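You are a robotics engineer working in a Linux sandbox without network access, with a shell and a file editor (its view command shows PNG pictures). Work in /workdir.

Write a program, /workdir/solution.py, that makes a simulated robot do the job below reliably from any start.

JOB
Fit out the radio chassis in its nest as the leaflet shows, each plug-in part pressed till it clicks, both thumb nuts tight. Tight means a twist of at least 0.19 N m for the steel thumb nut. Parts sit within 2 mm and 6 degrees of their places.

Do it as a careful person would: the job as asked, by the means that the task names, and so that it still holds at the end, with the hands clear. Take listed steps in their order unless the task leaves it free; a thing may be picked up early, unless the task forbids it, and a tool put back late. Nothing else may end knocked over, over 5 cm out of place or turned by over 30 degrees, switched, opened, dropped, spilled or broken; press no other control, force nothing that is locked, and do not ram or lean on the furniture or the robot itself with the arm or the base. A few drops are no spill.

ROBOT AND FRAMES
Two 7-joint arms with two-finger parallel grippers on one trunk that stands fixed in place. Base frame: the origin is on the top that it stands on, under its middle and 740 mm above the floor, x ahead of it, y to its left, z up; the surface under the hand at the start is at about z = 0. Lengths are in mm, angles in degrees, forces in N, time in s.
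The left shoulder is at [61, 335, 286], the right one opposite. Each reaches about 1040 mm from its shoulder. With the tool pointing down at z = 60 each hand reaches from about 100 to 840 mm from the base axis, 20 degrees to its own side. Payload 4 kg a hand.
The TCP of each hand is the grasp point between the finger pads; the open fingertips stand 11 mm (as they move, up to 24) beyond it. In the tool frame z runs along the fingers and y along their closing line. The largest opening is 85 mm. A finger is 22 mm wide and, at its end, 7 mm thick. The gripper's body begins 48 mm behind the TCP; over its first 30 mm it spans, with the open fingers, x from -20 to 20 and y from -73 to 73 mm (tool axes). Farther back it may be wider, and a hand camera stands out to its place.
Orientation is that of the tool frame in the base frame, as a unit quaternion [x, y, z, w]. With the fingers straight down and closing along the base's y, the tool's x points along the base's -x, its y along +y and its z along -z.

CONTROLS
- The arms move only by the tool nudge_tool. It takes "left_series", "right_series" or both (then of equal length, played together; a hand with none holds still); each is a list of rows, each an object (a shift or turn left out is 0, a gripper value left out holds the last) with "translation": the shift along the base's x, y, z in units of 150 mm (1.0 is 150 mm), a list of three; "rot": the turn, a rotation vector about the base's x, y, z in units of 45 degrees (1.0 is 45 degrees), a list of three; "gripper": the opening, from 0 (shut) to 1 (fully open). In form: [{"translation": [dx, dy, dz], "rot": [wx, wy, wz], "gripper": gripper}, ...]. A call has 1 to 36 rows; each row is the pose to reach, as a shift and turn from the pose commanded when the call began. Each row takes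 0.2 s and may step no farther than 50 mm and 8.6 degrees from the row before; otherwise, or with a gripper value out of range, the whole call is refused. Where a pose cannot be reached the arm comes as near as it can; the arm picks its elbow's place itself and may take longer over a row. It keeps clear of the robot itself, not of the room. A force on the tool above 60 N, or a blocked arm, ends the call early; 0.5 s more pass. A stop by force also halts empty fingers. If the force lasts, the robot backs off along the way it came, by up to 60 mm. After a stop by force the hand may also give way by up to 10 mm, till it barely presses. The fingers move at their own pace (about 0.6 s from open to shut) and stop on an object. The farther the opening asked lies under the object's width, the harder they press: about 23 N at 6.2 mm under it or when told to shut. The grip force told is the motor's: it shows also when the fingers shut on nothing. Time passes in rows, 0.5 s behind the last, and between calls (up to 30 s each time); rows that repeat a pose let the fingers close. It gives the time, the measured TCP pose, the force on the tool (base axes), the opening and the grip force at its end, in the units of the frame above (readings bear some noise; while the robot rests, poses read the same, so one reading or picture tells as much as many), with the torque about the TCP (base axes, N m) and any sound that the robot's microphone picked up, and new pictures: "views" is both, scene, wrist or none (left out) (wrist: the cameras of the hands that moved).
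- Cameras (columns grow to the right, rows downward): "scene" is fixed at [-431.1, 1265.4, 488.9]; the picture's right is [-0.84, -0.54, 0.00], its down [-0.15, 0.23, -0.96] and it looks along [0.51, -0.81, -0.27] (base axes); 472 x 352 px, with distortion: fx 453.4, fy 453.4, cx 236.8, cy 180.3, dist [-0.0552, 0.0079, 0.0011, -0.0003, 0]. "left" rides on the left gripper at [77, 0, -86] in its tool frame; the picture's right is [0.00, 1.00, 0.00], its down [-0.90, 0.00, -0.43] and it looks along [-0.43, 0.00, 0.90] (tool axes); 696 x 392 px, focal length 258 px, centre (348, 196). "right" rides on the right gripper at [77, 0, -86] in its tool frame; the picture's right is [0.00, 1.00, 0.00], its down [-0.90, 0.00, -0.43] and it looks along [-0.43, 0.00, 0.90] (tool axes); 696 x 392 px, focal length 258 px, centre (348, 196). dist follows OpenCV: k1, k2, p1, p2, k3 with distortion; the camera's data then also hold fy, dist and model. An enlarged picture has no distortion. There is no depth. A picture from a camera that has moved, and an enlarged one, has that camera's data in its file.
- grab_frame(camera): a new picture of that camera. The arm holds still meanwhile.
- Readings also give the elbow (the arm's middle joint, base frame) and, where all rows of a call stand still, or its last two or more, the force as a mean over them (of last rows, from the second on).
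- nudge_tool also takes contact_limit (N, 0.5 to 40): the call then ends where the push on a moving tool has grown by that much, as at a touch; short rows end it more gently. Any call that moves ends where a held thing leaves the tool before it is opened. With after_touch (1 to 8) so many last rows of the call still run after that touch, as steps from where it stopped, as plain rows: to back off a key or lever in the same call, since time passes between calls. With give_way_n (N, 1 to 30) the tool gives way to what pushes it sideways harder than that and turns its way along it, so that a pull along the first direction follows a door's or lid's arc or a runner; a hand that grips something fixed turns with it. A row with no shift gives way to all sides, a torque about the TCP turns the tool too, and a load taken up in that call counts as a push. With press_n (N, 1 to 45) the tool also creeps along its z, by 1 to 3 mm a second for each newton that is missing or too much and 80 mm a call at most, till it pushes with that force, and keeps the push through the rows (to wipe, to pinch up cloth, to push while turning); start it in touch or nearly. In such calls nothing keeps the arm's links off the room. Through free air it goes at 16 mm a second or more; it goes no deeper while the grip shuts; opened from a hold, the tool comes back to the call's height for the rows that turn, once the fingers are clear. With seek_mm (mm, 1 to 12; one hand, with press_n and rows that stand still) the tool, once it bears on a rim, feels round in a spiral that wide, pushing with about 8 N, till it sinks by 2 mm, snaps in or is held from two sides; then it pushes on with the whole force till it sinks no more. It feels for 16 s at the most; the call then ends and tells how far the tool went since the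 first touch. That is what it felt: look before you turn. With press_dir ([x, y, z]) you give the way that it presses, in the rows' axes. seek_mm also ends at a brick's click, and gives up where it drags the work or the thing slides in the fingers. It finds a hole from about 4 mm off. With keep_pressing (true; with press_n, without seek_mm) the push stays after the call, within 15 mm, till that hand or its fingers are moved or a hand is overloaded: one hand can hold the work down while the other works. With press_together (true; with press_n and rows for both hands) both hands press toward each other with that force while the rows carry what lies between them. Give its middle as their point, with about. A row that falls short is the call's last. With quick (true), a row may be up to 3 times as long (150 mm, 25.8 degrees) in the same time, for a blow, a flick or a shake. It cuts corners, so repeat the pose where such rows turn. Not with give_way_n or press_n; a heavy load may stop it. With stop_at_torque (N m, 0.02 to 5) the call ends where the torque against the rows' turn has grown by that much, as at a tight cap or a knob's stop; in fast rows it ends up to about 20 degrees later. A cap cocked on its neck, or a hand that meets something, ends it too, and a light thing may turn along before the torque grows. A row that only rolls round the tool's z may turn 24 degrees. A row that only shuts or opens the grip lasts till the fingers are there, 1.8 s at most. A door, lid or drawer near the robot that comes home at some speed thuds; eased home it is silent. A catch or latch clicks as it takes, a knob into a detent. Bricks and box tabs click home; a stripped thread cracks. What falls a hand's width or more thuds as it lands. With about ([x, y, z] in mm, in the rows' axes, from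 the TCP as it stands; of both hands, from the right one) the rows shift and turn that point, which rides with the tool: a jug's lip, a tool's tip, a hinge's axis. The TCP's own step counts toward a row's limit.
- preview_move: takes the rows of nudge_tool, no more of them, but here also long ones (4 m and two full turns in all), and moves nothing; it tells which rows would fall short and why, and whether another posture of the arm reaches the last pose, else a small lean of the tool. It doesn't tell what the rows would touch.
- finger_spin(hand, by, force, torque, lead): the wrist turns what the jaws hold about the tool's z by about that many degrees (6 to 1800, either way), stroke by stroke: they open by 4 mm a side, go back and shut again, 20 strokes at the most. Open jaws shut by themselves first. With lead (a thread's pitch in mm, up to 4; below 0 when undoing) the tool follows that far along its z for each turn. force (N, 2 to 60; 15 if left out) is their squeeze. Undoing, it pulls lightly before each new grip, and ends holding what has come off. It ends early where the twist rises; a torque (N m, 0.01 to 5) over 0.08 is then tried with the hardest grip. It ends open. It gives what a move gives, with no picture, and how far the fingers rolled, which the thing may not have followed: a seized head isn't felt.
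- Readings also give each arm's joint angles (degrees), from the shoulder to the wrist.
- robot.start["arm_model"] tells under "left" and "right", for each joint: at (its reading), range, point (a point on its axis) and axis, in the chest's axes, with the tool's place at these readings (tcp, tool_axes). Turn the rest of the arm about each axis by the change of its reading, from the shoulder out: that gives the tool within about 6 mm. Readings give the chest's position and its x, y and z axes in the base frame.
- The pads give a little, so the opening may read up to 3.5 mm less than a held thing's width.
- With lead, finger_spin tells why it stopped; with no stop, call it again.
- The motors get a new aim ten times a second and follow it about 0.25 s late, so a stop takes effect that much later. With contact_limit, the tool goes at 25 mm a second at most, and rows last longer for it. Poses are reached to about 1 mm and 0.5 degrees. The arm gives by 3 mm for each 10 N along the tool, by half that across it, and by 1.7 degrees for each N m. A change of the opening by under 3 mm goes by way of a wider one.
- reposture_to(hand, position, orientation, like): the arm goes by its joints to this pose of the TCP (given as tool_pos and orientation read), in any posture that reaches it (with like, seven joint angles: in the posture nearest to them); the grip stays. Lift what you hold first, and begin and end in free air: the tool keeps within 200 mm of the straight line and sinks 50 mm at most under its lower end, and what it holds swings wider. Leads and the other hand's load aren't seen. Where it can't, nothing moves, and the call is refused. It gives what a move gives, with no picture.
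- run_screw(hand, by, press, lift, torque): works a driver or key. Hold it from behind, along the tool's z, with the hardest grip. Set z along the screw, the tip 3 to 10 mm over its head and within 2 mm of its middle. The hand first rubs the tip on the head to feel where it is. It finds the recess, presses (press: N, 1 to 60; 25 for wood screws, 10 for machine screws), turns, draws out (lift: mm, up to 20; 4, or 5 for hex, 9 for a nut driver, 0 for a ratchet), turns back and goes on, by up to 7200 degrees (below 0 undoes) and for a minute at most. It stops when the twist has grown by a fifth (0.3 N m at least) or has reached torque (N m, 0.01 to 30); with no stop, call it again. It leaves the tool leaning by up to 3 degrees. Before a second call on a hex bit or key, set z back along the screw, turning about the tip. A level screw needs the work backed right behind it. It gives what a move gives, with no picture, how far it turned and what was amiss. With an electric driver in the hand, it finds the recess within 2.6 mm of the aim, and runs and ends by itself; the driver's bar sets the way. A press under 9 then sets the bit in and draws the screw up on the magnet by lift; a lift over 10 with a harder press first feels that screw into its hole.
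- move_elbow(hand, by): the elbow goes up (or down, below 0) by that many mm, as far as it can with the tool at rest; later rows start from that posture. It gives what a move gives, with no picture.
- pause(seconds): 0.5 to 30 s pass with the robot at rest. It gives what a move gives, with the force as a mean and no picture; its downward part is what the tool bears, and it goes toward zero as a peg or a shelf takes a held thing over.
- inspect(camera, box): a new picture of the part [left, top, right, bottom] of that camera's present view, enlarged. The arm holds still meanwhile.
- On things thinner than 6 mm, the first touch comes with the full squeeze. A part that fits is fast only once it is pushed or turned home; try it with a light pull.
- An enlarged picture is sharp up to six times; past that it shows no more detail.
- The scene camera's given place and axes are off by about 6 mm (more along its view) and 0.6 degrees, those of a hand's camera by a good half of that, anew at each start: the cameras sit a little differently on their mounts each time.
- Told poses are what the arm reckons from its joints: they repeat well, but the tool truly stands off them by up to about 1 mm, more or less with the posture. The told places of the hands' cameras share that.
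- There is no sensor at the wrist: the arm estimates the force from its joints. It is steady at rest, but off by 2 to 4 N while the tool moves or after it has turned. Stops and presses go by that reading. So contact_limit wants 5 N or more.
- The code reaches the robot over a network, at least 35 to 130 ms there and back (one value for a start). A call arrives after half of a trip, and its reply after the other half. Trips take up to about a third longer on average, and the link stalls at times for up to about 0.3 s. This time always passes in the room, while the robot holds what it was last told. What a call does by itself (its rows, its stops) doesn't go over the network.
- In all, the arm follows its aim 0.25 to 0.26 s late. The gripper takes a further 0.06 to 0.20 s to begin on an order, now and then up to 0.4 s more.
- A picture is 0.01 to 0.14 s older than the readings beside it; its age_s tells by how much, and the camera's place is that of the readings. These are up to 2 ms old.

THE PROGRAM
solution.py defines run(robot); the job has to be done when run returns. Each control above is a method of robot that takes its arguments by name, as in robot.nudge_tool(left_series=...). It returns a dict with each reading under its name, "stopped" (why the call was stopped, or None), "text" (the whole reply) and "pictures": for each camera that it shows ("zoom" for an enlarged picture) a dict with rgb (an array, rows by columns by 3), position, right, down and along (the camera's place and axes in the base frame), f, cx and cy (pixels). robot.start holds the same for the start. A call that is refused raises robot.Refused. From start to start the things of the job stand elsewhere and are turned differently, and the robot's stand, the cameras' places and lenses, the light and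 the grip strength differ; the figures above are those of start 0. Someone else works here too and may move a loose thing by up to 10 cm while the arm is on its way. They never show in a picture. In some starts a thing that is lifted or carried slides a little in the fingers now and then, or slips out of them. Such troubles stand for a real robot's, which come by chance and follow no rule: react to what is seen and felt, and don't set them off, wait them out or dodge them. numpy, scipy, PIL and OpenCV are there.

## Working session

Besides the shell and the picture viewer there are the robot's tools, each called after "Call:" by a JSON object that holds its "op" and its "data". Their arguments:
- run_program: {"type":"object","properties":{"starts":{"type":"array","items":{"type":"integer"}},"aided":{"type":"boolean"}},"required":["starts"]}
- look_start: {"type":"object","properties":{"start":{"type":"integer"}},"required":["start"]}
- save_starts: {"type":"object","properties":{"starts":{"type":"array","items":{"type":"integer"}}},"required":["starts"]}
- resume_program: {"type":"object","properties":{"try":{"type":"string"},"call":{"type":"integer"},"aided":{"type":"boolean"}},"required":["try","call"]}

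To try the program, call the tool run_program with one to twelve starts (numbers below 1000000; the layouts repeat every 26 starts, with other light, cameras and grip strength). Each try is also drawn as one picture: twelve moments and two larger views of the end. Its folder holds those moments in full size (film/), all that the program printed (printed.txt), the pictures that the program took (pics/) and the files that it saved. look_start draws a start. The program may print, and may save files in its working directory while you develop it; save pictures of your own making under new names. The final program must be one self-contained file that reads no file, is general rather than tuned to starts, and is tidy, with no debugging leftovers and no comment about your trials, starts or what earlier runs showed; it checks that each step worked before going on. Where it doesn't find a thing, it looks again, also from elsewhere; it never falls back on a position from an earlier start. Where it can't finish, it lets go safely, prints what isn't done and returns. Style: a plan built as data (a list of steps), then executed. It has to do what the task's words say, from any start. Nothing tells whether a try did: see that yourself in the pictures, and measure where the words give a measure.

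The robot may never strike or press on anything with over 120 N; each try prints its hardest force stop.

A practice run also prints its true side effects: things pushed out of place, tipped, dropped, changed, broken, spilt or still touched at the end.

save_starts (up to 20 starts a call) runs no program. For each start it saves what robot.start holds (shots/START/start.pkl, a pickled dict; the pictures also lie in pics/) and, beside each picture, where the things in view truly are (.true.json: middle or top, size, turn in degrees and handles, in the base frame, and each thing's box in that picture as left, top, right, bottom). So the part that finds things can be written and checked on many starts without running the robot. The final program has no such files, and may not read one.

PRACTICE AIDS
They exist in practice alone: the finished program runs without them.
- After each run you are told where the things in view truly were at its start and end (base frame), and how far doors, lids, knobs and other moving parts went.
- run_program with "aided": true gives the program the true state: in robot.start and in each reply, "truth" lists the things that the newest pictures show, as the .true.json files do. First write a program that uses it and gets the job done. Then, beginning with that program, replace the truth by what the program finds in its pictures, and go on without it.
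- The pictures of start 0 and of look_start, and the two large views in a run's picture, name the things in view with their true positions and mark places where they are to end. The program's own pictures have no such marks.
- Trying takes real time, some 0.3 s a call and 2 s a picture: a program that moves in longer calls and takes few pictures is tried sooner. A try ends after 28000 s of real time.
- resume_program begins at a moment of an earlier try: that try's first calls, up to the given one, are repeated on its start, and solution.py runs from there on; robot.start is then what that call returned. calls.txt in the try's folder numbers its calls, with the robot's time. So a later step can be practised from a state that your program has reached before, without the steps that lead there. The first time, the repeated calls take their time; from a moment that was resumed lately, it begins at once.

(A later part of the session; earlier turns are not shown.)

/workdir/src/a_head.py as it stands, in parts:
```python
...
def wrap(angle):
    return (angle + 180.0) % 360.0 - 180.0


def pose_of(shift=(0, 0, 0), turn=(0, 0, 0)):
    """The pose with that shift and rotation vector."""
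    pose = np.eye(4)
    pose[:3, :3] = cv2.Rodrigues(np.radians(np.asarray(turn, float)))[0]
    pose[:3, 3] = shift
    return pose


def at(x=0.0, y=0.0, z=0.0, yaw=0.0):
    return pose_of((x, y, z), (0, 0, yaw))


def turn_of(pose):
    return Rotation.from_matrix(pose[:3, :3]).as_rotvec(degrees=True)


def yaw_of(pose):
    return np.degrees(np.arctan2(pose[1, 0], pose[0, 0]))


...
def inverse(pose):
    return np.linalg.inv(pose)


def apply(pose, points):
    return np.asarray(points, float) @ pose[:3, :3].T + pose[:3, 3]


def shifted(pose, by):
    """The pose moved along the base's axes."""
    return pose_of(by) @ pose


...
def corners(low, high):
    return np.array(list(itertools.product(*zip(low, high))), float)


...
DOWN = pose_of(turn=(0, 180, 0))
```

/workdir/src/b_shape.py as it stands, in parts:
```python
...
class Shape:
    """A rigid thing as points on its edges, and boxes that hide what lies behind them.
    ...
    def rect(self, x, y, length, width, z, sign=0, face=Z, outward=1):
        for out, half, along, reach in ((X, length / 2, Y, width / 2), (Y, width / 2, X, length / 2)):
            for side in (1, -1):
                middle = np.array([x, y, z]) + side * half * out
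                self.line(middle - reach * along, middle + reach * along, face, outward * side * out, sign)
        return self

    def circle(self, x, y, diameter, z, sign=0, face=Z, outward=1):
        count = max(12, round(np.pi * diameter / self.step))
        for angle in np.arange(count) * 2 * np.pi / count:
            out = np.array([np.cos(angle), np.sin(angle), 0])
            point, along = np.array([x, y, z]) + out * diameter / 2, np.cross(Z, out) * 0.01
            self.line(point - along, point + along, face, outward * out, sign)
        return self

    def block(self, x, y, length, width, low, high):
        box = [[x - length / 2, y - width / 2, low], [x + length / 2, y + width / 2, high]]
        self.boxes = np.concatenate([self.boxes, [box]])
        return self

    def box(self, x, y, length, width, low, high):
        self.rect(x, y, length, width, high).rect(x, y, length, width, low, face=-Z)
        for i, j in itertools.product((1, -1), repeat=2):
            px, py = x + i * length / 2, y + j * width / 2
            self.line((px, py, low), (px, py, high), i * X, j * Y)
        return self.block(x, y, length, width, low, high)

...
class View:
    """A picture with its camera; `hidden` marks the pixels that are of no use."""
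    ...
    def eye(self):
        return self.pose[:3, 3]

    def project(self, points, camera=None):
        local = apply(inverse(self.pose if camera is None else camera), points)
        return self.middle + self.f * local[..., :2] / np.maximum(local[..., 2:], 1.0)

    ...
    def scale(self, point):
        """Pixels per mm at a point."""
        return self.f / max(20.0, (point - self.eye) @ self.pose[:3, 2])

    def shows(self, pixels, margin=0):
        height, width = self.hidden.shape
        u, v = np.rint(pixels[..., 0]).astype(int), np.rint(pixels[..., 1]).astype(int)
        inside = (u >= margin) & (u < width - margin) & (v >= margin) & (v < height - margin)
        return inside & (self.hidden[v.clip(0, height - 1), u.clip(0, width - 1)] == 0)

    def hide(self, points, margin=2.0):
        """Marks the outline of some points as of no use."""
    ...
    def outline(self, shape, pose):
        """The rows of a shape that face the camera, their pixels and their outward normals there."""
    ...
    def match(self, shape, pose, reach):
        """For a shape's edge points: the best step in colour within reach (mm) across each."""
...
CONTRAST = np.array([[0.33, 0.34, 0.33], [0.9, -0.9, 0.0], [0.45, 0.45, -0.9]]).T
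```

```bash
cd /workdir; cat > src/c_fit.py <<'E'


def fit(views, shape, place, slack, reaches):
    """Fits numbers x, each within about its slack of 0, so that place(x, view) puts the shape on its edges.

    Gives x and the share of the shape's visible edge points that then lie on an edge.
    """
    slack = np.asarray(slack, float)
    x = np.zeros(len(slack))
    for reach in reaches:
        poses = [place(x * slack, view) for view in views]
        matches = [view.match(shape, pose, reach) for view, pose in zip(views, poses)]
        spreads = [max(0.5, reach * view.scale(pose[:3, 3]) / 4) for view, pose in zip(views, poses)]
        weight = np.concatenate([match[3] for match in matches])

        def misses(guess):
            return np.concatenate([
                ((view.project(apply(place(guess * slack, view), points)) * normals).sum(1) - found) / spread
                for view, (points, normals, found, _), spread in zip(views, matches, spreads)])

        miss = misses(x)
        slopes = np.stack([(misses(x + 1e-3 * step) - miss) / 1e-3 for step in np.eye(len(x))], 1)
        start = x
        for _ in range(5):
            now = miss + slopes @ (x - start)
            trust = 0.2 * weight / (1 + now ** 2)
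            x = x - np.linalg.solve(slopes.T @ (slopes * trust[:, None]) + np.eye(len(x)), slopes.T @ (trust * now) + x)
    return x * slack, (weight / (1 + (misses(x) / 2) ** 4)).sum() / max(20, len(weight))


def refine(views, shape, pose, slack, reaches):
    """The pose of a shape near a guess; slack holds three shifts and three turns in its own axes."""
    x, quality = fit(views, shape, lambda x, _: pose @ pose_of(x[:3], x[3:]), slack, reaches)
    return pose @ pose_of(x[:3], x[3:]), quality


def edge_field(view, shrink):
    """How clearly an edge runs through each pixel of a shrunken view, for eight directions."""
    if shrink not in view.fields:
        small = cv2.resize(view.soft, None, fx=1 / shrink, fy=1 / shrink, interpolation=cv2.INTER_AREA) @ CONTRAST
        across, down = (cv2.Sobel(small, cv2.CV_32F, k, 1 - k) / 4 for k in (1, 0))
        slopes = np.stack([np.linalg.norm(across * np.cos(a) + down * np.sin(a), axis=2) for a in np.arange(8) * np.pi / 8])
        clear = np.clip((slopes - np.roll(slopes, 4, axis=0) * 1.5 - 2) / 16, 0, 1).astype(np.float32)
        view.fields[shrink] = np.stack([cv2.GaussianBlur(layer, (0, 0), 0.7) for layer in clear])
    return view.fields[shrink]


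def search(view, shape, guesses, radius, step):
    """Slides each guess over a level grid; gives (score, pose) for its best place, the best first."""
    line = np.arange(-round(radius / step), round(radius / step) + 1) * step
    shifts = np.array([(x, y, 0) for x in line for y in line], float)
    shrink = max(1, round(0.7 * step * view.scale(guesses[0][:3, 3])))
    edges = edge_field(view, shrink)
    results = []
    for pose in guesses:
        rows, _, normals = view.outline(shape, pose)
        thin = max(1, len(rows) // 120)
        rows, normals = rows[::thin], normals[::thin]
        pixels = view.project(apply(pose, rows[:, :3]) + shifts[:, None])
        direction = np.rint(np.arctan2(normals[:, 1], normals[:, 0]) * 8 / np.pi).astype(int) % 8
        u, v = (((pixels[..., k] + 0.5) / shrink).astype(int).clip(0, edges.shape[2 - k] - 1) for k in (0, 1))
        scores = np.where(view.shows(pixels), edges[direction, v, u], 0.15).mean(1)
        results.append((scores.max(), shifted(pose, shifts[scores.argmax()])))
    return sorted(results, key=lambda result: -result[0])
E
cat > dev/t_common.py <<'E'

import pickle,time
np.set_printoptions(precision=2,suppress=True,linewidth=170)
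SGN={'left':np.array([-1,1,1,1,1,1,1.]),'right':np.array([1,1,-1,1,-1,1,-1.])}
SH={'left':np.array([60,330,285.]),'right':np.array([60,-330,285.])}
L1,L2,L3=420.8,314.3,309.5
def ik(hand,T,psi=0):
    p,R=T[:3,3],T[:3,:3]
    S=SH[hand];W=np.array(p)-L3*R[:,2];d=np.linalg.norm(W-S);u=(W-S)/d
    a=(L1*L1-L2*L2+d*d)/(2*d);r=np.sqrt(L1*L1-a*a)
    up=np.array([0,0,1.])-u*u[2];up/=np.linalg.norm(up);side=np.cross(up,u)
    n=up*np.cos(np.radians(psi))+side*np.sin(np.radians(psi))
    E=S+a*u+r*n;z=(E-S)/L1;y=np.cross(n,u);R3=np.stack([np.cross(y,z),y,z],1)
    q4=np.degrees(np.arccos(z@(W-E)/L2))
    q123=Rotation.from_matrix(R3).as_euler('ZYZ',degrees=True)
    if abs(q123[2])>90: q123=np.array([q123[0]+180,-q123[1],q123[2]+180])
    q567=Rotation.from_matrix((R3@pose_of(turn=(0,q4,0))[:3,:3]).T@R@at(yaw=180)[:3,:3]).as_euler('ZYZ',degrees=True)
    return wrap(np.r_[q123,q4,q567])*SGN[hand]
NOM=pose_of((77,0,-86.1))@pose_of(turn=(0,-25.5,0))@at(yaw=90)
def tip(w): return 24-(57-np.sqrt(57**2-(w/2-6)**2))
class A:
    def __init__(s,robot,side):
        s.r,s.side,s.mount,s.n=robot,side,np.eye(4),0;s.note(robot.start,'start')
    def note(s,r,what=''):
        h=s.side;s.last=r
        s.pose=np.eye(4);s.pose[:3,:3]=Rotation.from_quat(r[h+'_orientation']).as_matrix();s.pose[:3,3]=r[h+'_tool_pos']
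        s.w=r[h+'_grip_width'];s.F=np.array(r[h+'_contact_force'])
        extra=[l for l in r['text'].split('\n') if not l.startswith(('left_','right_','chest','t:'))]
        print(f"t={r['t']} {h} {what} pos",s.pose[:3,3],'rot',turn_of(s.pose@inverse(DOWN)),'F',s.F,'T',r[h+'_ft_torque'],'w',s.w,r[h+'_grip_force'],'|',r['stopped'],extra,flush=True)
        return r
    def rows(s,goal,step=40,g=None,hold=1,turn=8):
        d=goal[:3,3]-s.pose[:3,3];w=turn_of(goal@inverse(s.pose))
        n=int(max(1,np.ceil(np.linalg.norm(d)/step),np.ceil(np.linalg.norm(w)/turn)))
        rows=[{'translation':list(d*i/n/150),'rot':list(w*i/n/45)} for i in range(1,n+1)]
        if g is not None: rows[0]['gripper']=g/85
        return (rows+[rows[-1]]*hold)[:36]
    def move(s,goal,step=40,g=None,hold=1,**k):
        return s.note(s.r.nudge_tool(**{s.side+'_series':s.rows(goal,step,g,hold)},**k),f'move{goal[:3,3]} {k or ""}')
    def still(s,n=3,g=None,**k):
        row={} if g is None else {'gripper':g/85}
        return s.note(s.r.nudge_tool(**{s.side+'_series':[dict(row,translation=[0,0,0])]*n},**k),f'still g={g} {k or ""}')
    def pause(s,t=.5): return s.note(s.r.pause(seconds=t),'pause')
    def jump(s,T,psi=0):
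        q=ik(s.side,T,psi)
        return s.note(s.r.reposture_to(hand=s.side,position=[float(v) for v in T[:3,3]],orientation=[float(v) for v in Rotation.from_matrix(T[:3,:3]).as_quat()],like=[float(v) for v in q]),f'jump{T[:3,3]} q{q.round()}')
    def look(s,pts=None,name=''):
        if pts is None: p=s.r.grab_frame(camera=s.side)['pictures'][s.side]
        else:
            c=apply(inverse(s.pose@NOM@s.mount),pts);px=[348,196]+257.7*c[:,:2]/c[:,2:]
            lo,hi=px.min(0).clip(0,[696,392]),px.max(0).clip(0,[696,392])
            p=s.r.inspect(camera=s.side,box=[float(v) for v in(*lo,*hi)])['pictures']['zoom']
        s.n+=1
        pickle.dump({'pic':p,'last':{k:v for k,v in s.last.items() if k!='pictures'},'mount':s.mount},open(f'{s.side[0]}{s.n:03d}_{name}.pkl','wb'))
        v=View(p,s.mount);v.tool=v.told@inverse(NOM);t=tip(s.w)
        for k in(1,-1):
            v.hide(apply(v.tool,corners((-11.5,k*(s.w/2+.5),t-40),(11.5,k*(s.w/2+9),t))),.5)
            v.hide(apply(v.tool,corners((-20,k*(s.w/2-3),t-75),(20,k*(s.w/2+32),t-38))),1)
        print('   look',name,'tool by camera',v.tool[:3,3],turn_of(v.tool@inverse(DOWN)),'f',p['f'])
        return v
PARTS=dict(brown=(34,14,24,-46,50),grey=(28,14,24,2,50),yellow=(22,14,24,46,50),tuner=(42,13,30,-34,0),wireless=(28,13,30,37,0),sink=(40,20,26,-56,-47),can=(26,22,16,-14,-47),relay1=(15,15,22,16,-47),relay2=(15,15,22,40,-47),green=(19,5,19,67,-30),red=(19,5,19,67,-56))
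BOARD=Shape(2.0).rect(0,0,166,136,1.2,-1).circle(72,0,6.8,1.6).circle(-72,0,6.8,1.6).circle(-77,60,10,1.6,1).rect(5,0,18.4,11.8,23.65,1).block(5,0,17,17,2,23)
for k,(l,w,h,x,y) in PARTS.items():
    z=6.6 if k=='can' else 8.6
    BOARD.rect(x,y,l+5.8,w+5.8,z,1).block(x,y,l+5.8,w+5.8,1.6,z)
CH=Shape(2.5).rect(0,0,178,150,25).rect(0,0,173.7,145.8,25,1,outward=-1).rect(0,0,172.6,144.1,14,1).rect(0,0,209.6,181.8,10.9,1)
for a in((0,74,178,2),(0,-74,178,2),(88,0,2,150),(-88,0,2,150)): CH.block(*a,10,24.9)
CH.step=1.
for i in(1,-1):
    for j in(1,-1): CH.circle(77*i,60*j,10,20).rect(96.65*i,59*j,13.7,21.6,18.7).block(96.65*i,59*j,13.7,21.6,10,18.7)
    CH.circle(0,45*i,10,20).circle(72*i,0,4,68)
CH.circle(0,0,10,20)
def region(pose,l,w,h,m=6): return apply(pose,corners((-l/2-m,-w/2-m,0),(l/2+m,w/2+m,h+m/2)))
def calibrate(a,ch):
    vs=[]
    az=np.degrees(np.arctan2(*(ch[:2,3]-SH[a.side][:2])[::-1]))
    for d in(-135,-45,45,135):
        T=at(*ch[:2,3],170,az+180+d)@DOWN@at(-10)
        a.jump(T);a.pause();vs.append(a.look(region(ch,210,182,25),'cal'))
    place=lambda x,v:v.pose@inverse(v.told@pose_of(x[3:6],x[6:9]))@ch@at(x[0],x[1],0,x[2])
    t=time.time()
    x,q=fit(vs,CH,place,[10,10,3,4,4,4,.5,.5,.5],[8,6,4,3,2,1.5,1,.6,.4])
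    a.mount=pose_of(x[3:6],x[6:9]);print('CAL',x,q,time.time()-t)
    return ch@at(x[0],x[1],0,x[2])
E
cat > dev/t1.py <<'E'
def run(robot):
    L,R=A(robot,'left'),A(robot,'right')
    L.jump(at(250,640,360,0)@DOWN)
    ch=calibrate(R,at(292,160,0,-90))
    # settling
    T=at(292,160,120,180+70)@DOWN
    R.jump(T);R.pause();R.pause(2);R.look(None,'s')
    for i in range(4): R.move(T);R.pause()
    T=shifted(T,(0.5,0,0))
    for i in range(2): R.move(T,hold=3)
    # fingertip height
    for w in(0,20):
        T=at(330,-60,45,180+45)@DOWN
        R.move(shifted(T,(0,0,75)),g=w);R.move(T);R.pause()
        R.move(shifted(T,(0,0,-30)),step=2,contact_limit=6);R.pause()
        R.still(3,press_n=10);R.still(3,press_n=20);R.still(3,press_n=5)
        R.move(T)
    R.move(shifted(T,(0,0,100)),g=40)
    # board
    b=at(292,382,12,-90)
    best=None
    for flip in(0,180):
        for pitch in(10,-10):
            G=at(5,0,23.65-14,flip)@DOWN@pose_of(turn=(0,pitch,0))@at(0,0,-tip(18))
            q=ik('right',b@G) if np.linalg.norm((b@G@at(0,0,-L3))[:3,3]-SH['right'])<720 else None
            print(flip,pitch,q)
            if q is not None and abs(q[6])<100: best=G
    G=best
    R.jump(shifted(b@G,(0,0,110)));R.pause()
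    v=R.look(region(b,166,136,10),'board')
    b,q=refine([v],BOARD,b,[5,5,5,3,3,3],[4,3,2,1,.6,.4]);print('board',b[:3,3],turn_of(b),q)
    R.move(b@G@at(0,0,-25),g=32);R.move(b@G,step=5,contact_limit=8);R.move(b@G)
    R.still(4,g=0)
    v=R.look(None,'boardheld')
    b2,q=refine([v],BOARD,b,[2,2,2,2,2,2],[3,2,1,.6,.4]);print('board',b2[:3,3],turn_of(b2),q, 'in tool',(inverse(v.tool)@b2)[:3,3])
    held=inverse(v.tool)@b2
    R.move(shifted(R.pose,(0,0,85)),step=15);R.pause()
    v=R.look(None,'boardup')
    b2,q=refine([v],BOARD,v.tool@held,[2,2,2,2,2,2],[3,2,1,.6,.4]);held=inverse(v.tool)@b2;print('board',b2[:3,3],turn_of(b2),q,'in tool',held[:3,3])
    R.move(ch@at(0,0,76)@inverse(held),step=20);R.pause()
    v=R.look(None,'boardover')
    b2,q=refine([v],BOARD,v.tool@held,[2,2,2,2,2,2],[3,2,1,.6,.4]);held=inverse(v.tool)@b2;print('board',b2[:3,3],turn_of(b2),q,'in tool',held[:3,3])
    R.move(ch@at(0,0,71)@inverse(held));R.move(ch@at(0,0,71)@inverse(held))
    R.move(ch@at(0,0,55)@inverse(held),step=2,contact_limit=6);R.pause()
    R.move(ch@at(0,0,18)@inverse(held),step=3,contact_limit=6);R.pause()
    print('board at',(inverse(ch)@R.pose@held)[:3,3])
    R.look(None,'boarddown')
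    R.still(3,g=32);R.move(shifted(R.pose,(0,0,100)));R.pause()
    v=R.look(region(ch,166,136,30),'seated')
    b,q=refine([v],BOARD,ch@at(0,0,20),[2,2,5,2,2,2],[3,2,1,.6,.4]);print('board',(inverse(ch)@b)[:3,3],turn_of(inverse(ch)@b),q)
    pickle.dump((ch,b,R.mount),open('state.pkl','wb'))
    for name,x,y,yaw in(('wireless',547,-40,112),('can',456,-59,-85),('relay1',253,-148,19),('green',247,-86,30),('sink',526,-181,53),('tuner',400,-349,82)):
        l,w,h,sx,sy=PARTS[name];P=at(x,y,0,yaw);S=b@at(sx,sy,1.6)
        sh=Shape(.7).box(0,0,l,w,0,h)
        depth=min(h-7-3,14) if name!='can' else 8
        G=at(0,0,h-depth)@DOWN@at(0,0,-tip(w))
        P=min((P@at(yaw=f) for f in(0,180)),key=lambda P:abs(ik('right',P@G)[6]))
        S=min((S@at(yaw=f) for f in(0,180)),key=lambda P:abs(ik('right',P@G)[6]))
        print('=====',name)
        R.jump(shifted(P@G,(0,0,80)));R.still(2,g=w+12)
        v=R.look(region(P,l,w,h),name)
        P,q=refine([v],sh,P,[3,3,.01,.01,.01,4],[2,1.5,1,.6,.4]);print('part',P[:3,3],yaw_of(P),q)
        R.move(shifted(P@G,(0,0,depth+4)));R.move(P@G,step=5,contact_limit=8)
        R.still(4,g=0)
        v=R.look(region(P,l,w,h),name+'_gripped')
        P2,q=refine([v],sh,P,[3,3,.01,.01,.01,4],[1.5,1,.6,.4]);held=inverse(v.tool)@P2;print('part',P2[:3,3],yaw_of(P2),q,'in tool',held[:3,3])
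        R.move(shifted(R.pose,(0,0,90)),step=25)
        R.jump(shifted(S@inverse(held),(0,0,65)))
        R.move(shifted(S@inverse(held),(0,0,35)));R.pause()
        v=R.look(region(R.pose@held,l,w,h),name+'_over')
        P2,q=refine([v],sh,v.tool@held,[1,.3,1,.3,3,.3],[1.5,1,.6,.4]);print('part in tool',(inverse(v.tool)@P2)[:3,3],turn_of(inverse(v.tool@held)@P2),q)
        v=R.look(None,name+'_board');v.hide(region(v.tool@held,l,w,h,1))
        b2,q=refine([v],BOARD,b,[1,1,1,.3,.3,.5],[1.5,1,.6,.4]);print('board',(inverse(b)@b2)[:3,3],turn_of(inverse(b)@b2),q)
        S=b2@inverse(b)@S
        goal=S@inverse(held)
        R.move(shifted(goal,(0,0,9)));R.move(shifted(goal,(0,0,9)))
        rel=lambda:print('      part in socket',(inverse(S)@R.pose@held)[:3,3])
        rel()
        R.move(shifted(goal,(0,0,-2)),step=1,contact_limit=5);rel()
        for f in(8,15,22,30):
            r=R.still(3,press_n=f);rel()
            if 'click' in r['text']: break
        v=R.look(region(S,l,w,h,10),name+'_in')
        R.still(3,g=w+6);R.move(shifted(R.pose,(0,0,70)))
        v=R.look(region(S,l,w,h,10),name+'_done')
E
cat src/a_head.py src/b_shape.py src/c_fit.py dev/t_common.py dev/t1.py > solution.py; python -c "import solution"
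```

```text
(no output)
```

Call:
{"op": "run_program", "data": {"starts": [1], "aided": true}}

```text
start 1: the program ran to its end; ended at 305 s after 215 calls; force stops 0; side effects: none; picture: runs/007_start1/film.png
truly, at the start (base frame, mm): green main board middle [292.0, 382.0, 24.0], turned -90.0 degrees; white spacer middle [398.0, 206.0, 16.0], turned -45.0 degrees; white spacer middle [142.0, 314.0, 16.0], turned 118.0 degrees; hold-down bridge middle [355.0, -6.0, 8.0], turned 57.0 degrees; brown power connector middle [438.0, 514.0, 12.0], turned 165.0 degrees; grey speaker connector middle [155.0, 674.0, 12.0], turned 178.0 degrees; yellow phone connector middle [316.0, 543.0, 12.0], turned -50.0 degrees; silver tuner middle [400.0, -349.0, 15.0], turned 82.0 degrees; blue wireless module middle [547.0, -40.0, 15.0], turned 112.0 degrees; black heat sink middle [526.0, -181.0, 13.0], turned 53.0 degrees; gold shield can middle [456.0, -59.0, 8.0], turned -85.0 degrees; orange relay middle [253.0, -148.0, 11.0], turned 19.0 degrees; orange relay middle [385.0, -256.0, 11.0], turned -78.0 degrees; green blade fuse middle [247.0, -86.0, 10.0], turned 30.0 degrees; steel thumb nut middle [150.0, -333.0, 9.0], turned -136.0 degrees; steel thumb nut middle [393.0, -170.0, 9.0], turned -5.0 degrees
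truly, at the end (base frame, mm): green main board middle [292.0, 160.0, 32.0], turned -90.0 degrees; white spacer middle [398.0, 206.0, 16.0], turned -45.0 degrees; white spacer middle [142.0, 314.0, 16.0], turned 118.0 degrees; hold-down bridge middle [355.0, -6.0, 8.0], turned 57.0 degrees; brown power connector middle [438.0, 514.0, 12.0], turned 165.0 degrees; grey speaker connector middle [155.0, 674.0, 12.0], turned 178.0 degrees; yellow phone connector middle [316.0, 543.0, 12.0], turned -50.0 degrees; silver tuner middle [292.0, 194.0, 37.0], turned 89.0 degrees; blue wireless module middle [292.0, 123.0, 37.0], turned 90.0 degrees; black heat sink middle [246.0, 219.0, 39.0], turned 90.0 degrees; gold shield can middle [245.0, 174.0, 31.0], turned -90.0 degrees; orange relay middle [245.0, 144.0, 33.0], turned 89.0 degrees; orange relay middle [385.0, -256.0, 11.0], turned -78.0 degrees; green blade fuse middle [262.0, 93.0, 31.0], turned 91.0 degrees; steel thumb nut middle [150.0, -333.0, 9.0], turned -136.0 degrees; steel thumb nut middle [393.0, -170.0, 9.0], turned -5.0 degrees
.82]  pos [292.9 196.9  71.9] rot [ -0.38   0.13 -90.49] F [ 1.2  0.4 -1.5] T [-0.04, 0.28, 0.02] w 12.9 23.3 | None ["right joints allow a turn about the tool's z of: [230.0, -190.0]"]
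      part in socket [-0.53 -0.01  9.08]
t=296.8 right move[292.83 196.41  60.82] {'contact_limit': 5} pos [292.9 195.8  63.7] rot [ -0.38   0.13 -90.49] F [-0.3  0.2  2.5] T [-0.12, -0.08, 0.04] w 12.9 22.8 | stopped in row 12 (right hand): the force on the tool changed by as much as was asked; the commanded pose now lies on the row's line, as far along as the tool got ["right joints allow a turn about the tool's z of: [230.0, -190.0]", "stopped in row 12 (right hand): the force on the tool changed by as much as was asked; the commanded pose now lies on the row's line, as far along as the tool got"]
      part in socket [0.55 0.02 0.88]
t=298.0 right still g=None {'press_n': 8} pos [292.6 195.7  62.9] rot [ -0.38   0.13 -90.49] F [-0.2 -2.   7.8] T [-0.03, 0.03, 0.2] w 12.9 22.7 | None ["right joints allow a turn about the tool's z of: [240.0, -190.0]", 'heard: snap']
      part in socket [ 0.65 -0.27  0.08]
t=299.2 right still g=None {'press_n': 15} pos [292.6 195.7  62.9] rot [ -0.51   0.   -90.49] F [-1.3 -4.8 14.5] T [-0.06, 0.08, 0.16] w 12.9 22.6 | None ["right joints allow a turn about the tool's z of: [240.0, -190.0]"]
      part in socket [ 0.76 -0.27  0.08]
t=300.4 right still g=None {'press_n': 22} pos [292.6 195.8  62.6] rot [ -0.38   0.   -90.49] F [-2.4 -7.7 22.6] T [-0.13, 0.09, 0.18] w 12.9 23.3 | None ["right joints allow a turn about the tool's z of: [240.0, -190.0]"]
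      part in socket [ 0.6  -0.22 -0.22]
t=301.6 right still g=None {'press_n': 30} pos [292.7 197.2  57.8] rot [  0.     0.13 -90.49] F [-2.7 -5.  23.6] T [-0.15, 0.03, 0.06] w 12.9 22.6 | None ["right joints allow a turn about the tool's z of: [240.0, -190.0]"]
      part in socket [-1.04 -0.01 -5.02]
   look tuner_in tool by camera [292.79 197.72  57.81] [  0.12   0.21 -90.47] f 693.8
t=303.6 right still g=19  pos [292.5 196.7  57.7] rot [  0.     0.13 -90.49] F [-0.4  0.7  1.5] T [-0.12, -0.21, 0.09] w 18.9 0.0 | None ["right joints allow a turn about the tool's z of: [230.0, -190.0]"]
t=304.8 right move[292.5 196.7 127.7]  pos [292.9 195.3 114.5] rot [ -0.51  -0.25 -90.49] F [-1.   2.1  0.6] T [-0.23, -0.29, 0.01] w 19.2 0.0 | None ["right joints allow a turn about the tool's z of: [230.0, -180.0]"]
   look tuner_done tool by camera [292.96 195.8  114.54] [ -0.49  -0.25 -90.46] f 980.7
```

```bash
cd /workdir; cat > dev/pr.sh <<'E'
#!/bin/bash
# short form of a printed log
sed -e "s/\"right joints allow[^\"]*\",\? \?//; s/\"left joints allow[^\"]*\",\? \?//; s/, \"stopped in row[^\"]*\"//; s/\"stopped in row[^\"]*\"//; s/| None \[\]//; s/ \(right\|left\) / /; s/  */ /g; s/: the force on the tool changed.*tool got/ TOUCH/" "$@"
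E
chmod +x dev/pr.sh; dev/pr.sh runs/007_start1/printed.txt | head -100 | cut -c1-230
```

```text
t=0.0 start pos [398.8 229.2 326.3] rot [ 0. -0.11 0. ] F [0. 0. 0.] T [0.0, 0.0, 0.0] w 85.1 0.1 
t=0.0 start pos [ 437.3 -142.6 267.6] rot [ 0. 0. -0.11] F [0. 0. 0.] T [0.0, 0.0, 0.0] w 85.1 0.0 
t=12.8 jump[250. 640. 360.] q[ -58. 7. 0. 89. 0. 84. -122.] pos [250.2 639.7 359.8] rot [ 0.11 -0.11 0.11] F [ 0.7 -2.6 2.3] T [0.42, -0.14, 0.06] w 85.1 0.1 
t=27.4 jump[288.63 169.42 170. ] q[ 65. 39. -0. 76. -0. 65. -136.] pos [289. 169.8 170. ] rot [ -0.13 0.27 109.95] F [-4.4 -3.1 -0.1] T [0.51, -0.18, 0.08] w 85.1 0.0 
t=28.6 pause pos [289. 169.8 170.2] rot [ -0.13 0.27 109.95] F [-4.6 -2.6 -0.4] T [0.48, -0.23, 0.03] w 85.1 0.1 
 look cal tool by camera [288.96 170.6 170.23] [ -0.2 0.13 109.94] f 371.4
t=34.0 jump[282.58 156.63 170. ] q[ 65. 37. -0. 79. -0. 63. -46.] pos [282.6 156.6 170. ] rot [ 0. -0.16 -160.66] F [-5.4 -4.4 -0.4] T [0.71, -0.21, -0.08] w 85.1 0.0 
t=35.1 pause pos [282.5 156.7 170. ] rot [ 0. -0.16 -160.66] F [-5.8 -4.7 -0.3] T [0.73, -0.3, -0.06] w 85.1 0.0 
 look cal tool by camera [282.43 157.66 169.93] [ 0.21 -0.13 -160.55] f 380.9
t=40.7 jump[295.37 150.58 170. ] q[64. 37. -0. 79. -0. 63. 46.] pos [295.2 150.8 170. ] rot [ 0. -0.24 -70.37] F [-3.6 -2.3 -0.3] T [0.44, -0.2, 0.13] w 85.1 0.1 
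t=41.8 pause pos [295.1 150.8 169.9] rot [ 0. -0.24 -70.37] F [-3.3 -2.3 -0.4] T [0.46, -0.18, 0.08] w 85.1 0.1 
 look cal tool by camera [295.22 151.25 170.15] [ 0.17 -0.27 -70.37] f 372.6
t=47.3 jump[301.42 163.37 170. ] q[ 64. 39. -0. 76. -0. 65. 136.] pos [301.6 163. 169.9] rot [ 0.23 0. 19.58] F [ 0.9 2.8 -0.8] T [-0.37, -0.21, -0.08] w 85.1 0.1 
t=48.4 pause pos [301.7 163. 170.1] rot [ 0.23 0. 19.45] F [ 0.8 3. -0.6] T [-0.4, -0.22, -0.1] w 85.1 0.0 
 look cal tool by camera [301.77 164.1 170.11] [ 0.22 -0.05 19.55] f 381.2
CAL [-0.73 0.6 -0.19 0.08 -1.41 0.1 0.05 0.17 0.21] 0.815984174207346 0.45269083976745605
t=56.4 jump[292. 160. 120.] q[65. 41. -0. 82. -0. 57. 5.] pos [291.6 160.2 120.6] rot [ 0. 0. -110.04] F [-4.5 -2.3 -0.5] T [0.3, -0.23, 0.17] w 85.1 0.1 
t=57.5 pause pos [291.6 160.1 120.3] rot [ 0. 0. -110.04] F [-4.5 -2.4 -0.6] T [0.33, -0.22, 0.18] w 85.1 0.0 
t=60.1 pause pos [291.6 160.1 120.4] rot [ 0. 0. -110.04] F [-4.8 -2.3 -0.4] T [0.32, -0.31, 0.13] w 85.1 0.0 
 look s tool by camera [291.82 161.09 120.53] [ 0.14 0.05 -109.97] f 257.7
t=61.2 move[292. 160. 120.] pos [292.3 159.4 119.2] rot [ 0. 0. -110.04] F [-4.2 -3.1 0.3] T [0.35, -0.2, 0.12] w 85.1 0.2 
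t=62.4 pause pos [292.3 159.4 119.3] rot [ 0. 0. -110.04] F [-4.3 -3.5 0.3] T [0.45, -0.19, 0.13] w 85.1 0.0 
t=63.4 move[292. 160. 120.] pos [291.7 160.5 120.4] rot [ 0. 0. -110.04] F [-4.7 -3.3 0.2] T [0.41, -0.23, 0.15] w 85.1 0.1 
t=64.5 pause pos [291.7 160.4 120.3] rot [ 0. 0. -110.04] F [-4.6 -3.2 0.3] T [0.4, -0.23, 0.18] w 85.1 0.1 
t=65.5 move[292. 160. 120.] pos [291.7 160.3 120.3] rot [ 0. 0. -110.04] F [-4.9 -3.3 0.4] T [0.43, -0.28, 0.18] w 85.1 0.1 
t=66.6 pause pos [291.8 160.3 120.3] rot [ 0. 0. -110.04] F [-4.8 -3.4 0.1] T [0.46, -0.23, 0.18] w 85.1 0.0 
t=67.6 move[292. 160. 120.] pos [292.3 159.3 119.1] rot [ 0. 0. -110.04] F [-4.3 -3.8 0. ] T [0.56, -0.24, 0.2] w 85.1 0.0 
t=68.7 pause pos [292.3 159.4 119.2] rot [ 0. 0. -110.04] F [-4.3 -3.8 0. ] T [0.59, -0.2, 0.16] w 85.1 0.0 
t=70.1 move[292.5 160. 120. ] pos [293.3 159.9 120.2] rot [ 0. 0. -110.04] F [-4.7 -2.8 0.2] T [0.33, -0.33, 0.06] w 85.1 0.0 
t=71.5 move[292.5 160. 120. ] pos [291.7 160.5 120.2] rot [ 0. 0. -110.04] F [-3.9 -3.1 0.6] T [0.34, -0.19, 0.0] w 85.1 0.1 
t=73.5 move[330. -60. 120.] pos [330. -60.7 120.8] rot [ 0.29 0. -134.72] F [-4.7 -2.8 0.2] T [0.42, -0.25, 0.04] w 0.0 18.7 
t=74.8 move[330. -60. 45.] pos [329.9 -60. 44.5] rot [ -0.15 -0.29 -135.08] F [-4.9 -3.5 0.3] T [0.6, -0.22, 0.13] w 0.0 19.1 
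t=75.8 pause pos [330. -59.9 44.9] rot [ 0. -0.29 -135.08] F [-5.5 -4.2 0.4] T [0.7, -0.27, 0.08] w 0.0 18.9 
t=77.5 move[330. -60. 15.] {'contact_limit': 6} pos [330.6 -59.4 39.7] rot [ 0. -0.15 -135.08] F [0.1 0.4 1.4] T [-0.19, 0.12, 0.0] w 0.0 19.2 | stopped in row 5 (right hand) TOUCH []
t=78.6 pause pos [330.6 -59.4 39.7] rot [ 0. -0.15 -135.08] F [0.1 0.9 1.2] T [-0.23, 0.1, 0.0] w 0.0 18.5 
t=79.8 still g=None {'press_n': 10} pos [330.6 -59.4 39.5] rot [ 0. -0.15 -135.08] F [-1.5 -1.2 10.1] T [-0.22, 0.11, 0.0] w 0.0 19.0 
t=81.0 still g=None {'press_n': 20} pos [330.5 -59.5 39.5] rot [ 0.15 0. -135.08] F [-3. -3.1 19.9] T [-0.17, 0.12, 0.01] w 0.0 18.5 
t=82.2 still g=None {'press_n': 5} pos [330.6 -59.4 39.7] rot [ 0. -0.15 -135.08] F [-0.3 0.5 3.5] T [-0.18, 0.06, 0.06] w 0.0 18.6 
t=83.2 move[330. -60. 45.] pos [329.8 -60.1 43.8] rot [ -0.15 0.44 -135.08] F [ 0.7 0. -0.4] T [-0.17, 0.0, -0.05] w 0.0 18.4 
t=84.4 move[330. -60. 120.] pos [329.9 -60.5 120. ] rot [ -0.15 -0.29 -134.72] F [ 0.8 1.2 -0.7] T [-0.37, 0.11, -0.01] w 20.0 0.1 
t=85.6 move[330. -60. 45.] pos [330.1 -59.6 44.4] rot [ -0.15 -0.15 -135.08] F [ 1. 1.3 -0.1] T [-0.36, 0.18, 0.05] w 20.0 0.1 
t=86.7 pause pos [330.1 -59.4 44.6] rot [ -0.15 -0.15 -135.08] F [ 1.3 0.8 -0.1] T [-0.31, 0.24, -0.01] w 20.0 0.0 
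t=88.2 move[330. -60. 15.] {'contact_limit': 6} pos [330.3 -59.1 40.1] rot [ -0.15 -0.15 -135.08] F [-0.6 -1.9 1.5] T [0.5, -0.18, 0.06] w 20.0 0.0 | stopped in row 4 (right hand) TOUCH []
t=89.3 pause pos [330.4 -59. 40.1] rot [ -0.15 -0.15 -135.08] F [-0.7 -1.3 1. ] T [0.44, -0.2, 0.05] w 20.0 0.1 
t=90.5 still g=None {'press_n': 10} pos [330.4 -59.2 39.9] rot [ 0. 0.29 -135.08] F [-2.4 -3.4 9.8] T [0.53, -0.09, 0.07] w 20.0 0.4 
t=91.7 still g=None {'press_n': 20} pos [329.5 -58.3 39.3] rot [ 0. 0.88 -134.97] F [-5.9 -2.6 20.9] T [0.53, 0.11, 0.0] w 21.1 2.5 
t=92.9 still g=None {'press_n': 5} pos [330.3 -59.2 39.9] rot [ 0. 0.15 -135.08] F [-2.3 -1.2 5.8] T [0.2, -0.09, 0.05] w 20.0 0.6 
t=93.9 move[330. -60. 45.] pos [329.5 -59.8 43. ] rot [ 0. 0. -135.08] F [ 0.2 -0.9 -0.7] T [0.25, -0.04, 0.01] w 20.0 0.2 
t=95.3 move[330. -60. 145.] pos [330.3 -60.2 145.2] rot [ 0. 0. -135.08] F [-1.4 -0.9 -0.9] T [0.23, -0.14, -0.06] w 40.0 0.0 
0 10 [70.33 67.76 -0. 39.7 -3.76 63.17 21.09]
0 -10 None
180 10 None
180 -10 [ 70.33 67.76 -0. 39.7 -3.76 63.17 -158.91]
t=99.8 jump[292. 372.85 155.21] q[70. 63. -0. 30. -3. 78. 20.] pos [292. 373. 154.8] rot [ 7.9 7.65 -89.84] F [0.3 1.9 0.9] T [-0.19, -0.24, -0.08] w 40.0 0.1 
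t=100.9 pause pos [292.1 373. 155. ] rot [ 7.9 7.65 -89.84] F [0.2 2.5 1.1] T [-0.26, -0.31, -0.06] w 40.0 0.1 
 look board tool by camera [292.45 373.73 155.03] [ 7.97 7.74 -89.74] f 519.9
board [292.76 382.82 12.42] [ -0.15 0.21 -90.2 ] 0.940168882937214
t=102.5 move[292.94 369.28 70.24] pos [292.9 368.9 70.5] rot [ 7.9 8.28 -89.82] F [-0.3 1. 0.2] T [-0.15, -0.09, -0.08] w 31.8 0.1 
t=104.5 move[292.86 373.64 45.62] {'contact_limit': 8} pos [292.8 373.7 45.4] rot [ 7.26 7.77 -89.69] F [ 0.3 0.1 -1.1] T [-0.1, -0.12, 0.04] w 31.8 0.1 
t=105.5 move[292.86 373.64 45.62] pos [293.2 373.8 46.2] rot [ 8.04 8.29 -90.22] F [ 0.3 -0.4 -0.2] T [0.04, -0.18, -0.02] w 31.8 0.0 
t=107.3 still g=0 pos [293.2 373.6 45.8] rot [ 8.04 8.29 -90.22] F [ 1.3 -0.6 0. ] T [0.09, -0.03, -0.09] w 20.0 22.7 
 look boardheld tool by camera [293.37 374.54 45.89] [ 8.17 8.21 -90.22] f 257.7
board [293.41 382.81 12.37] [ -0.14 0.11 -90.3 ] 0.9595471373113703 in tool [ 2.06 0.02 34.46]
t=109.5 move[293.2 373.6 130.8] pos [292.8 373.5 130.9] rot [ 7.91 8.17 -90.23] F [ 0.8 -0.5 -1.7] T [0.25, -0.02, -0.02] w 20.0 22.6 
t=110.6 pause pos [292.8 373.4 130.9] rot [ 7.91 8.17 -90.23] F [ 0.6 -0.6 -1.9] T [0.26, -0.11, -0.02] w 20.0 22.7 
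 look boardup tool by camera [293.2 374.03 130.81] [ 8.13 8.24 -90.22] f 257.7
board [293.22 382.28 97.27] [ -0.28 0.05 -90.34] 0.9568580323359074 in tool [ 2.06 0.02 34.48]
t=114.0 move[292.47 152.39 109.51] pos [293.1 152.8 109.1] rot [ 8.17 8.29 -90.21] F [ 1.3 0.5 -2. ] T [-0.06, 0.08, 0.01] w 20.0 22.7 
t=115.1 pause pos [293.1 153. 108.9] rot [ 8.17 8.29 -90.21] F [ 1. 0.5 -2.3] T [-0.01, 0.06, 0.01] w 20.0 22.6 
 look boardover tool by camera [293.05 153.76 108.87] [ 8.29 8.29 -90.18] f 257.7
board [293.09 162.07 75.28] [ -0.03 0.19 -90.34] 0.9479559896246982 in tool [ 2.03 -0. 34.54]
t=116.3 move[292.5 152.48 104.6 ] pos [292. 152.3 104.9] rot [ 8.8 8.16 -90.2 ] F [ 1.5 -0.5 -2.2] T [0.03, 0.13, 0.02] w 20.0 22.2 
t=117.3 move[292.5 152.48 104.6 ] pos [292.9 152.1 104.4] rot [ 8.03 8.28 -89.73] F [ 0.6 0. -3.3] T [0.01, 0.06, 0.09] w 20.0 22.6 
t=118.8 move[292.5 152.48 88.6 ] {'contact_limit': 6} pos [292.6 152.4 101.1] rot [ 8.03 8.28 -89.81] F [-0.2 -0.6 1.6] T [-0.02, 0.0, -0.08] w 20.0 23.1 | stopped in row 4 (right hand) TOUCH []
t=119.9 pause pos [292.6 152.4 101.1] rot [ 8.03 8.28 -89.81] F [-0.1 -0.7 1.6] T [-0.04, 0.02, -0.08] w 20.0 23.1 
t=124.1 move[292.5 152.48 51.6 ] {'contact_limit': 6} pos [292.3 152.1 53.8] rot [ 8.29 8.03 -90.14] F [-1.3 -0.8 4.2] T [-0.26, 0.12, -0.14] w 20.0 22.9 
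t=125.2 pause pos [292.3 152.1 53.8] rot [ 8.29 8.04 -90.06] F [-0.8 -1. 3.1] T [0.13, -0.16, -0.06] w 20.0 22.7 
board at [ 0.41 -0.17 20.19]
 look boarddown tool by camera [292.64 153.12 53.95] [ 8.44 8.01 -90.06] f 257.7
t=126.9 still g=32 pos [292.2 152.2 51.7] rot [ 8.41 8.03 -90.13] F [-0.7 0.2 -0.5] T [-0.07, -0.23, -0.26] w 32.6 0.0 
t=128.3 move[292.2 152.2 151.7] pos [292. 152.9 152.2] rot [ 8.41 8.03 -90.13] F [ 0.8 -0.6 -1.6] T [0.11, 0.05, -0.02] w 32.6 0.1 
t=129.5 pause pos [292.2 152.7 151.5] rot [ 8.41 8.03 -90.13] F [ 1.1 -0.6 -1.8] T [0.13, 0.13, 0.0] w 32.6 0.0 
 look seated tool by camera [292.33 153.61 151.55] [ 8.44 8. -90.08] f 497.1
board [-0.77 0.14 20.73] [-0.13 -0.18 -0.24] 0.7805222709209557
===== wireless
t=133.1 jump[547. -40. 120.] q[31. 44. -0. 75. -0. 60. 81.] pos [547.4 -40.4 120.4] rot [ 0. -0.12 -67.98] F [-0.5 1.5 -0.2] T [-0.07, -0.26, -0.04] w 32.6 0.1 
t=134.3 still g=25 pos [546.7 -39.4 120.3] rot [ 0. -0.12 -67.98] F [ 0.3 1.1 -0.4] T [0.06, -0.25, -0.01] w 25.5 0.1 
 look wireless tool by camera [547. -38.65 120.5 ] [ 0.02 -0.11 -67.99] f 1608.4
part [547.66 -39.21 -0. ] -67.80243916454033 0.9060654589618944
t=135.7 move[547.66 -39.21 58. ] pos [547.7 -40.1 57.6] rot [ 0. -0.12 -67.98] F [ 1.1 1.4 -0.6] T [-0.06, 0.08, -0.09] w 25.5 0.0 
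t=137.3 move[547.66 -39.21 40. ] {'contact_limit': 8} pos [547.7 -38.7 40.3] rot [ 0. 0.49 -67.57] F [ 0. -1.2 0.4] T [0.16, -0.21, 0.02] w 25.5 0.0 
t=139.1 still g=0 pos [547.7 -38.8 40.2] rot [ 0. 0.49 -67.57] F [-0.2 -1.3 -0.1] T [0.21, -0.24, 0.02] w 12.9 22.8 
 look wireless_gripped tool by camera [548.03 -38.34 40.38] [ 0.16 0.39 -67.49] f 983.5
part [548.3 -39.2 -0. ] -68.3613841799957 0.46547753032349976 in tool [-1.17 -0.02 40.37]
t=140.8 move[547.7 -38.8 130.2] pos [548.2 -38.8 130.2] rot [ 0. 0.49 -67.57] F [ 0.1 -0.6 0.3] T [0.17, -0.02, 0.08] w 12.9 23.0 
t=144.3 jump[292.63 125.52 127.82] q[63. 37. -0. 88. -0. 54. 28.] pos [292.4 125.3 127.4] rot [ 0.13 0.38 -89.35] F [-1.8 -1.4 -0.2] T [0.26, -0.28, 0.0] w 12.9 23.2 
t=145.3 move[292.63 125.52 97.82] pos [292.7 125.8 98.2] rot [ 0.13 0.38 -89.84] F [-1. -1.6 -1.6] T [0.31, -0.17, -0.18] w 12.9 22.9 
t=146.4 pause pos [292.7 125.8 98.1] rot [ 0.13 0.38 -89.84] F [-1. -1.5 -1.5] T [0.27, -0.14, -0.16] w 12.9 22.1 
 look wireless_over tool by camera [292.36 126.65 98.31] [ 0.2 0.38 -89.83] f 982.6
part in tool [-2.04 -0.02 40.13] [ 0.06 -1.43 0.05] 0.9230247763057778
```

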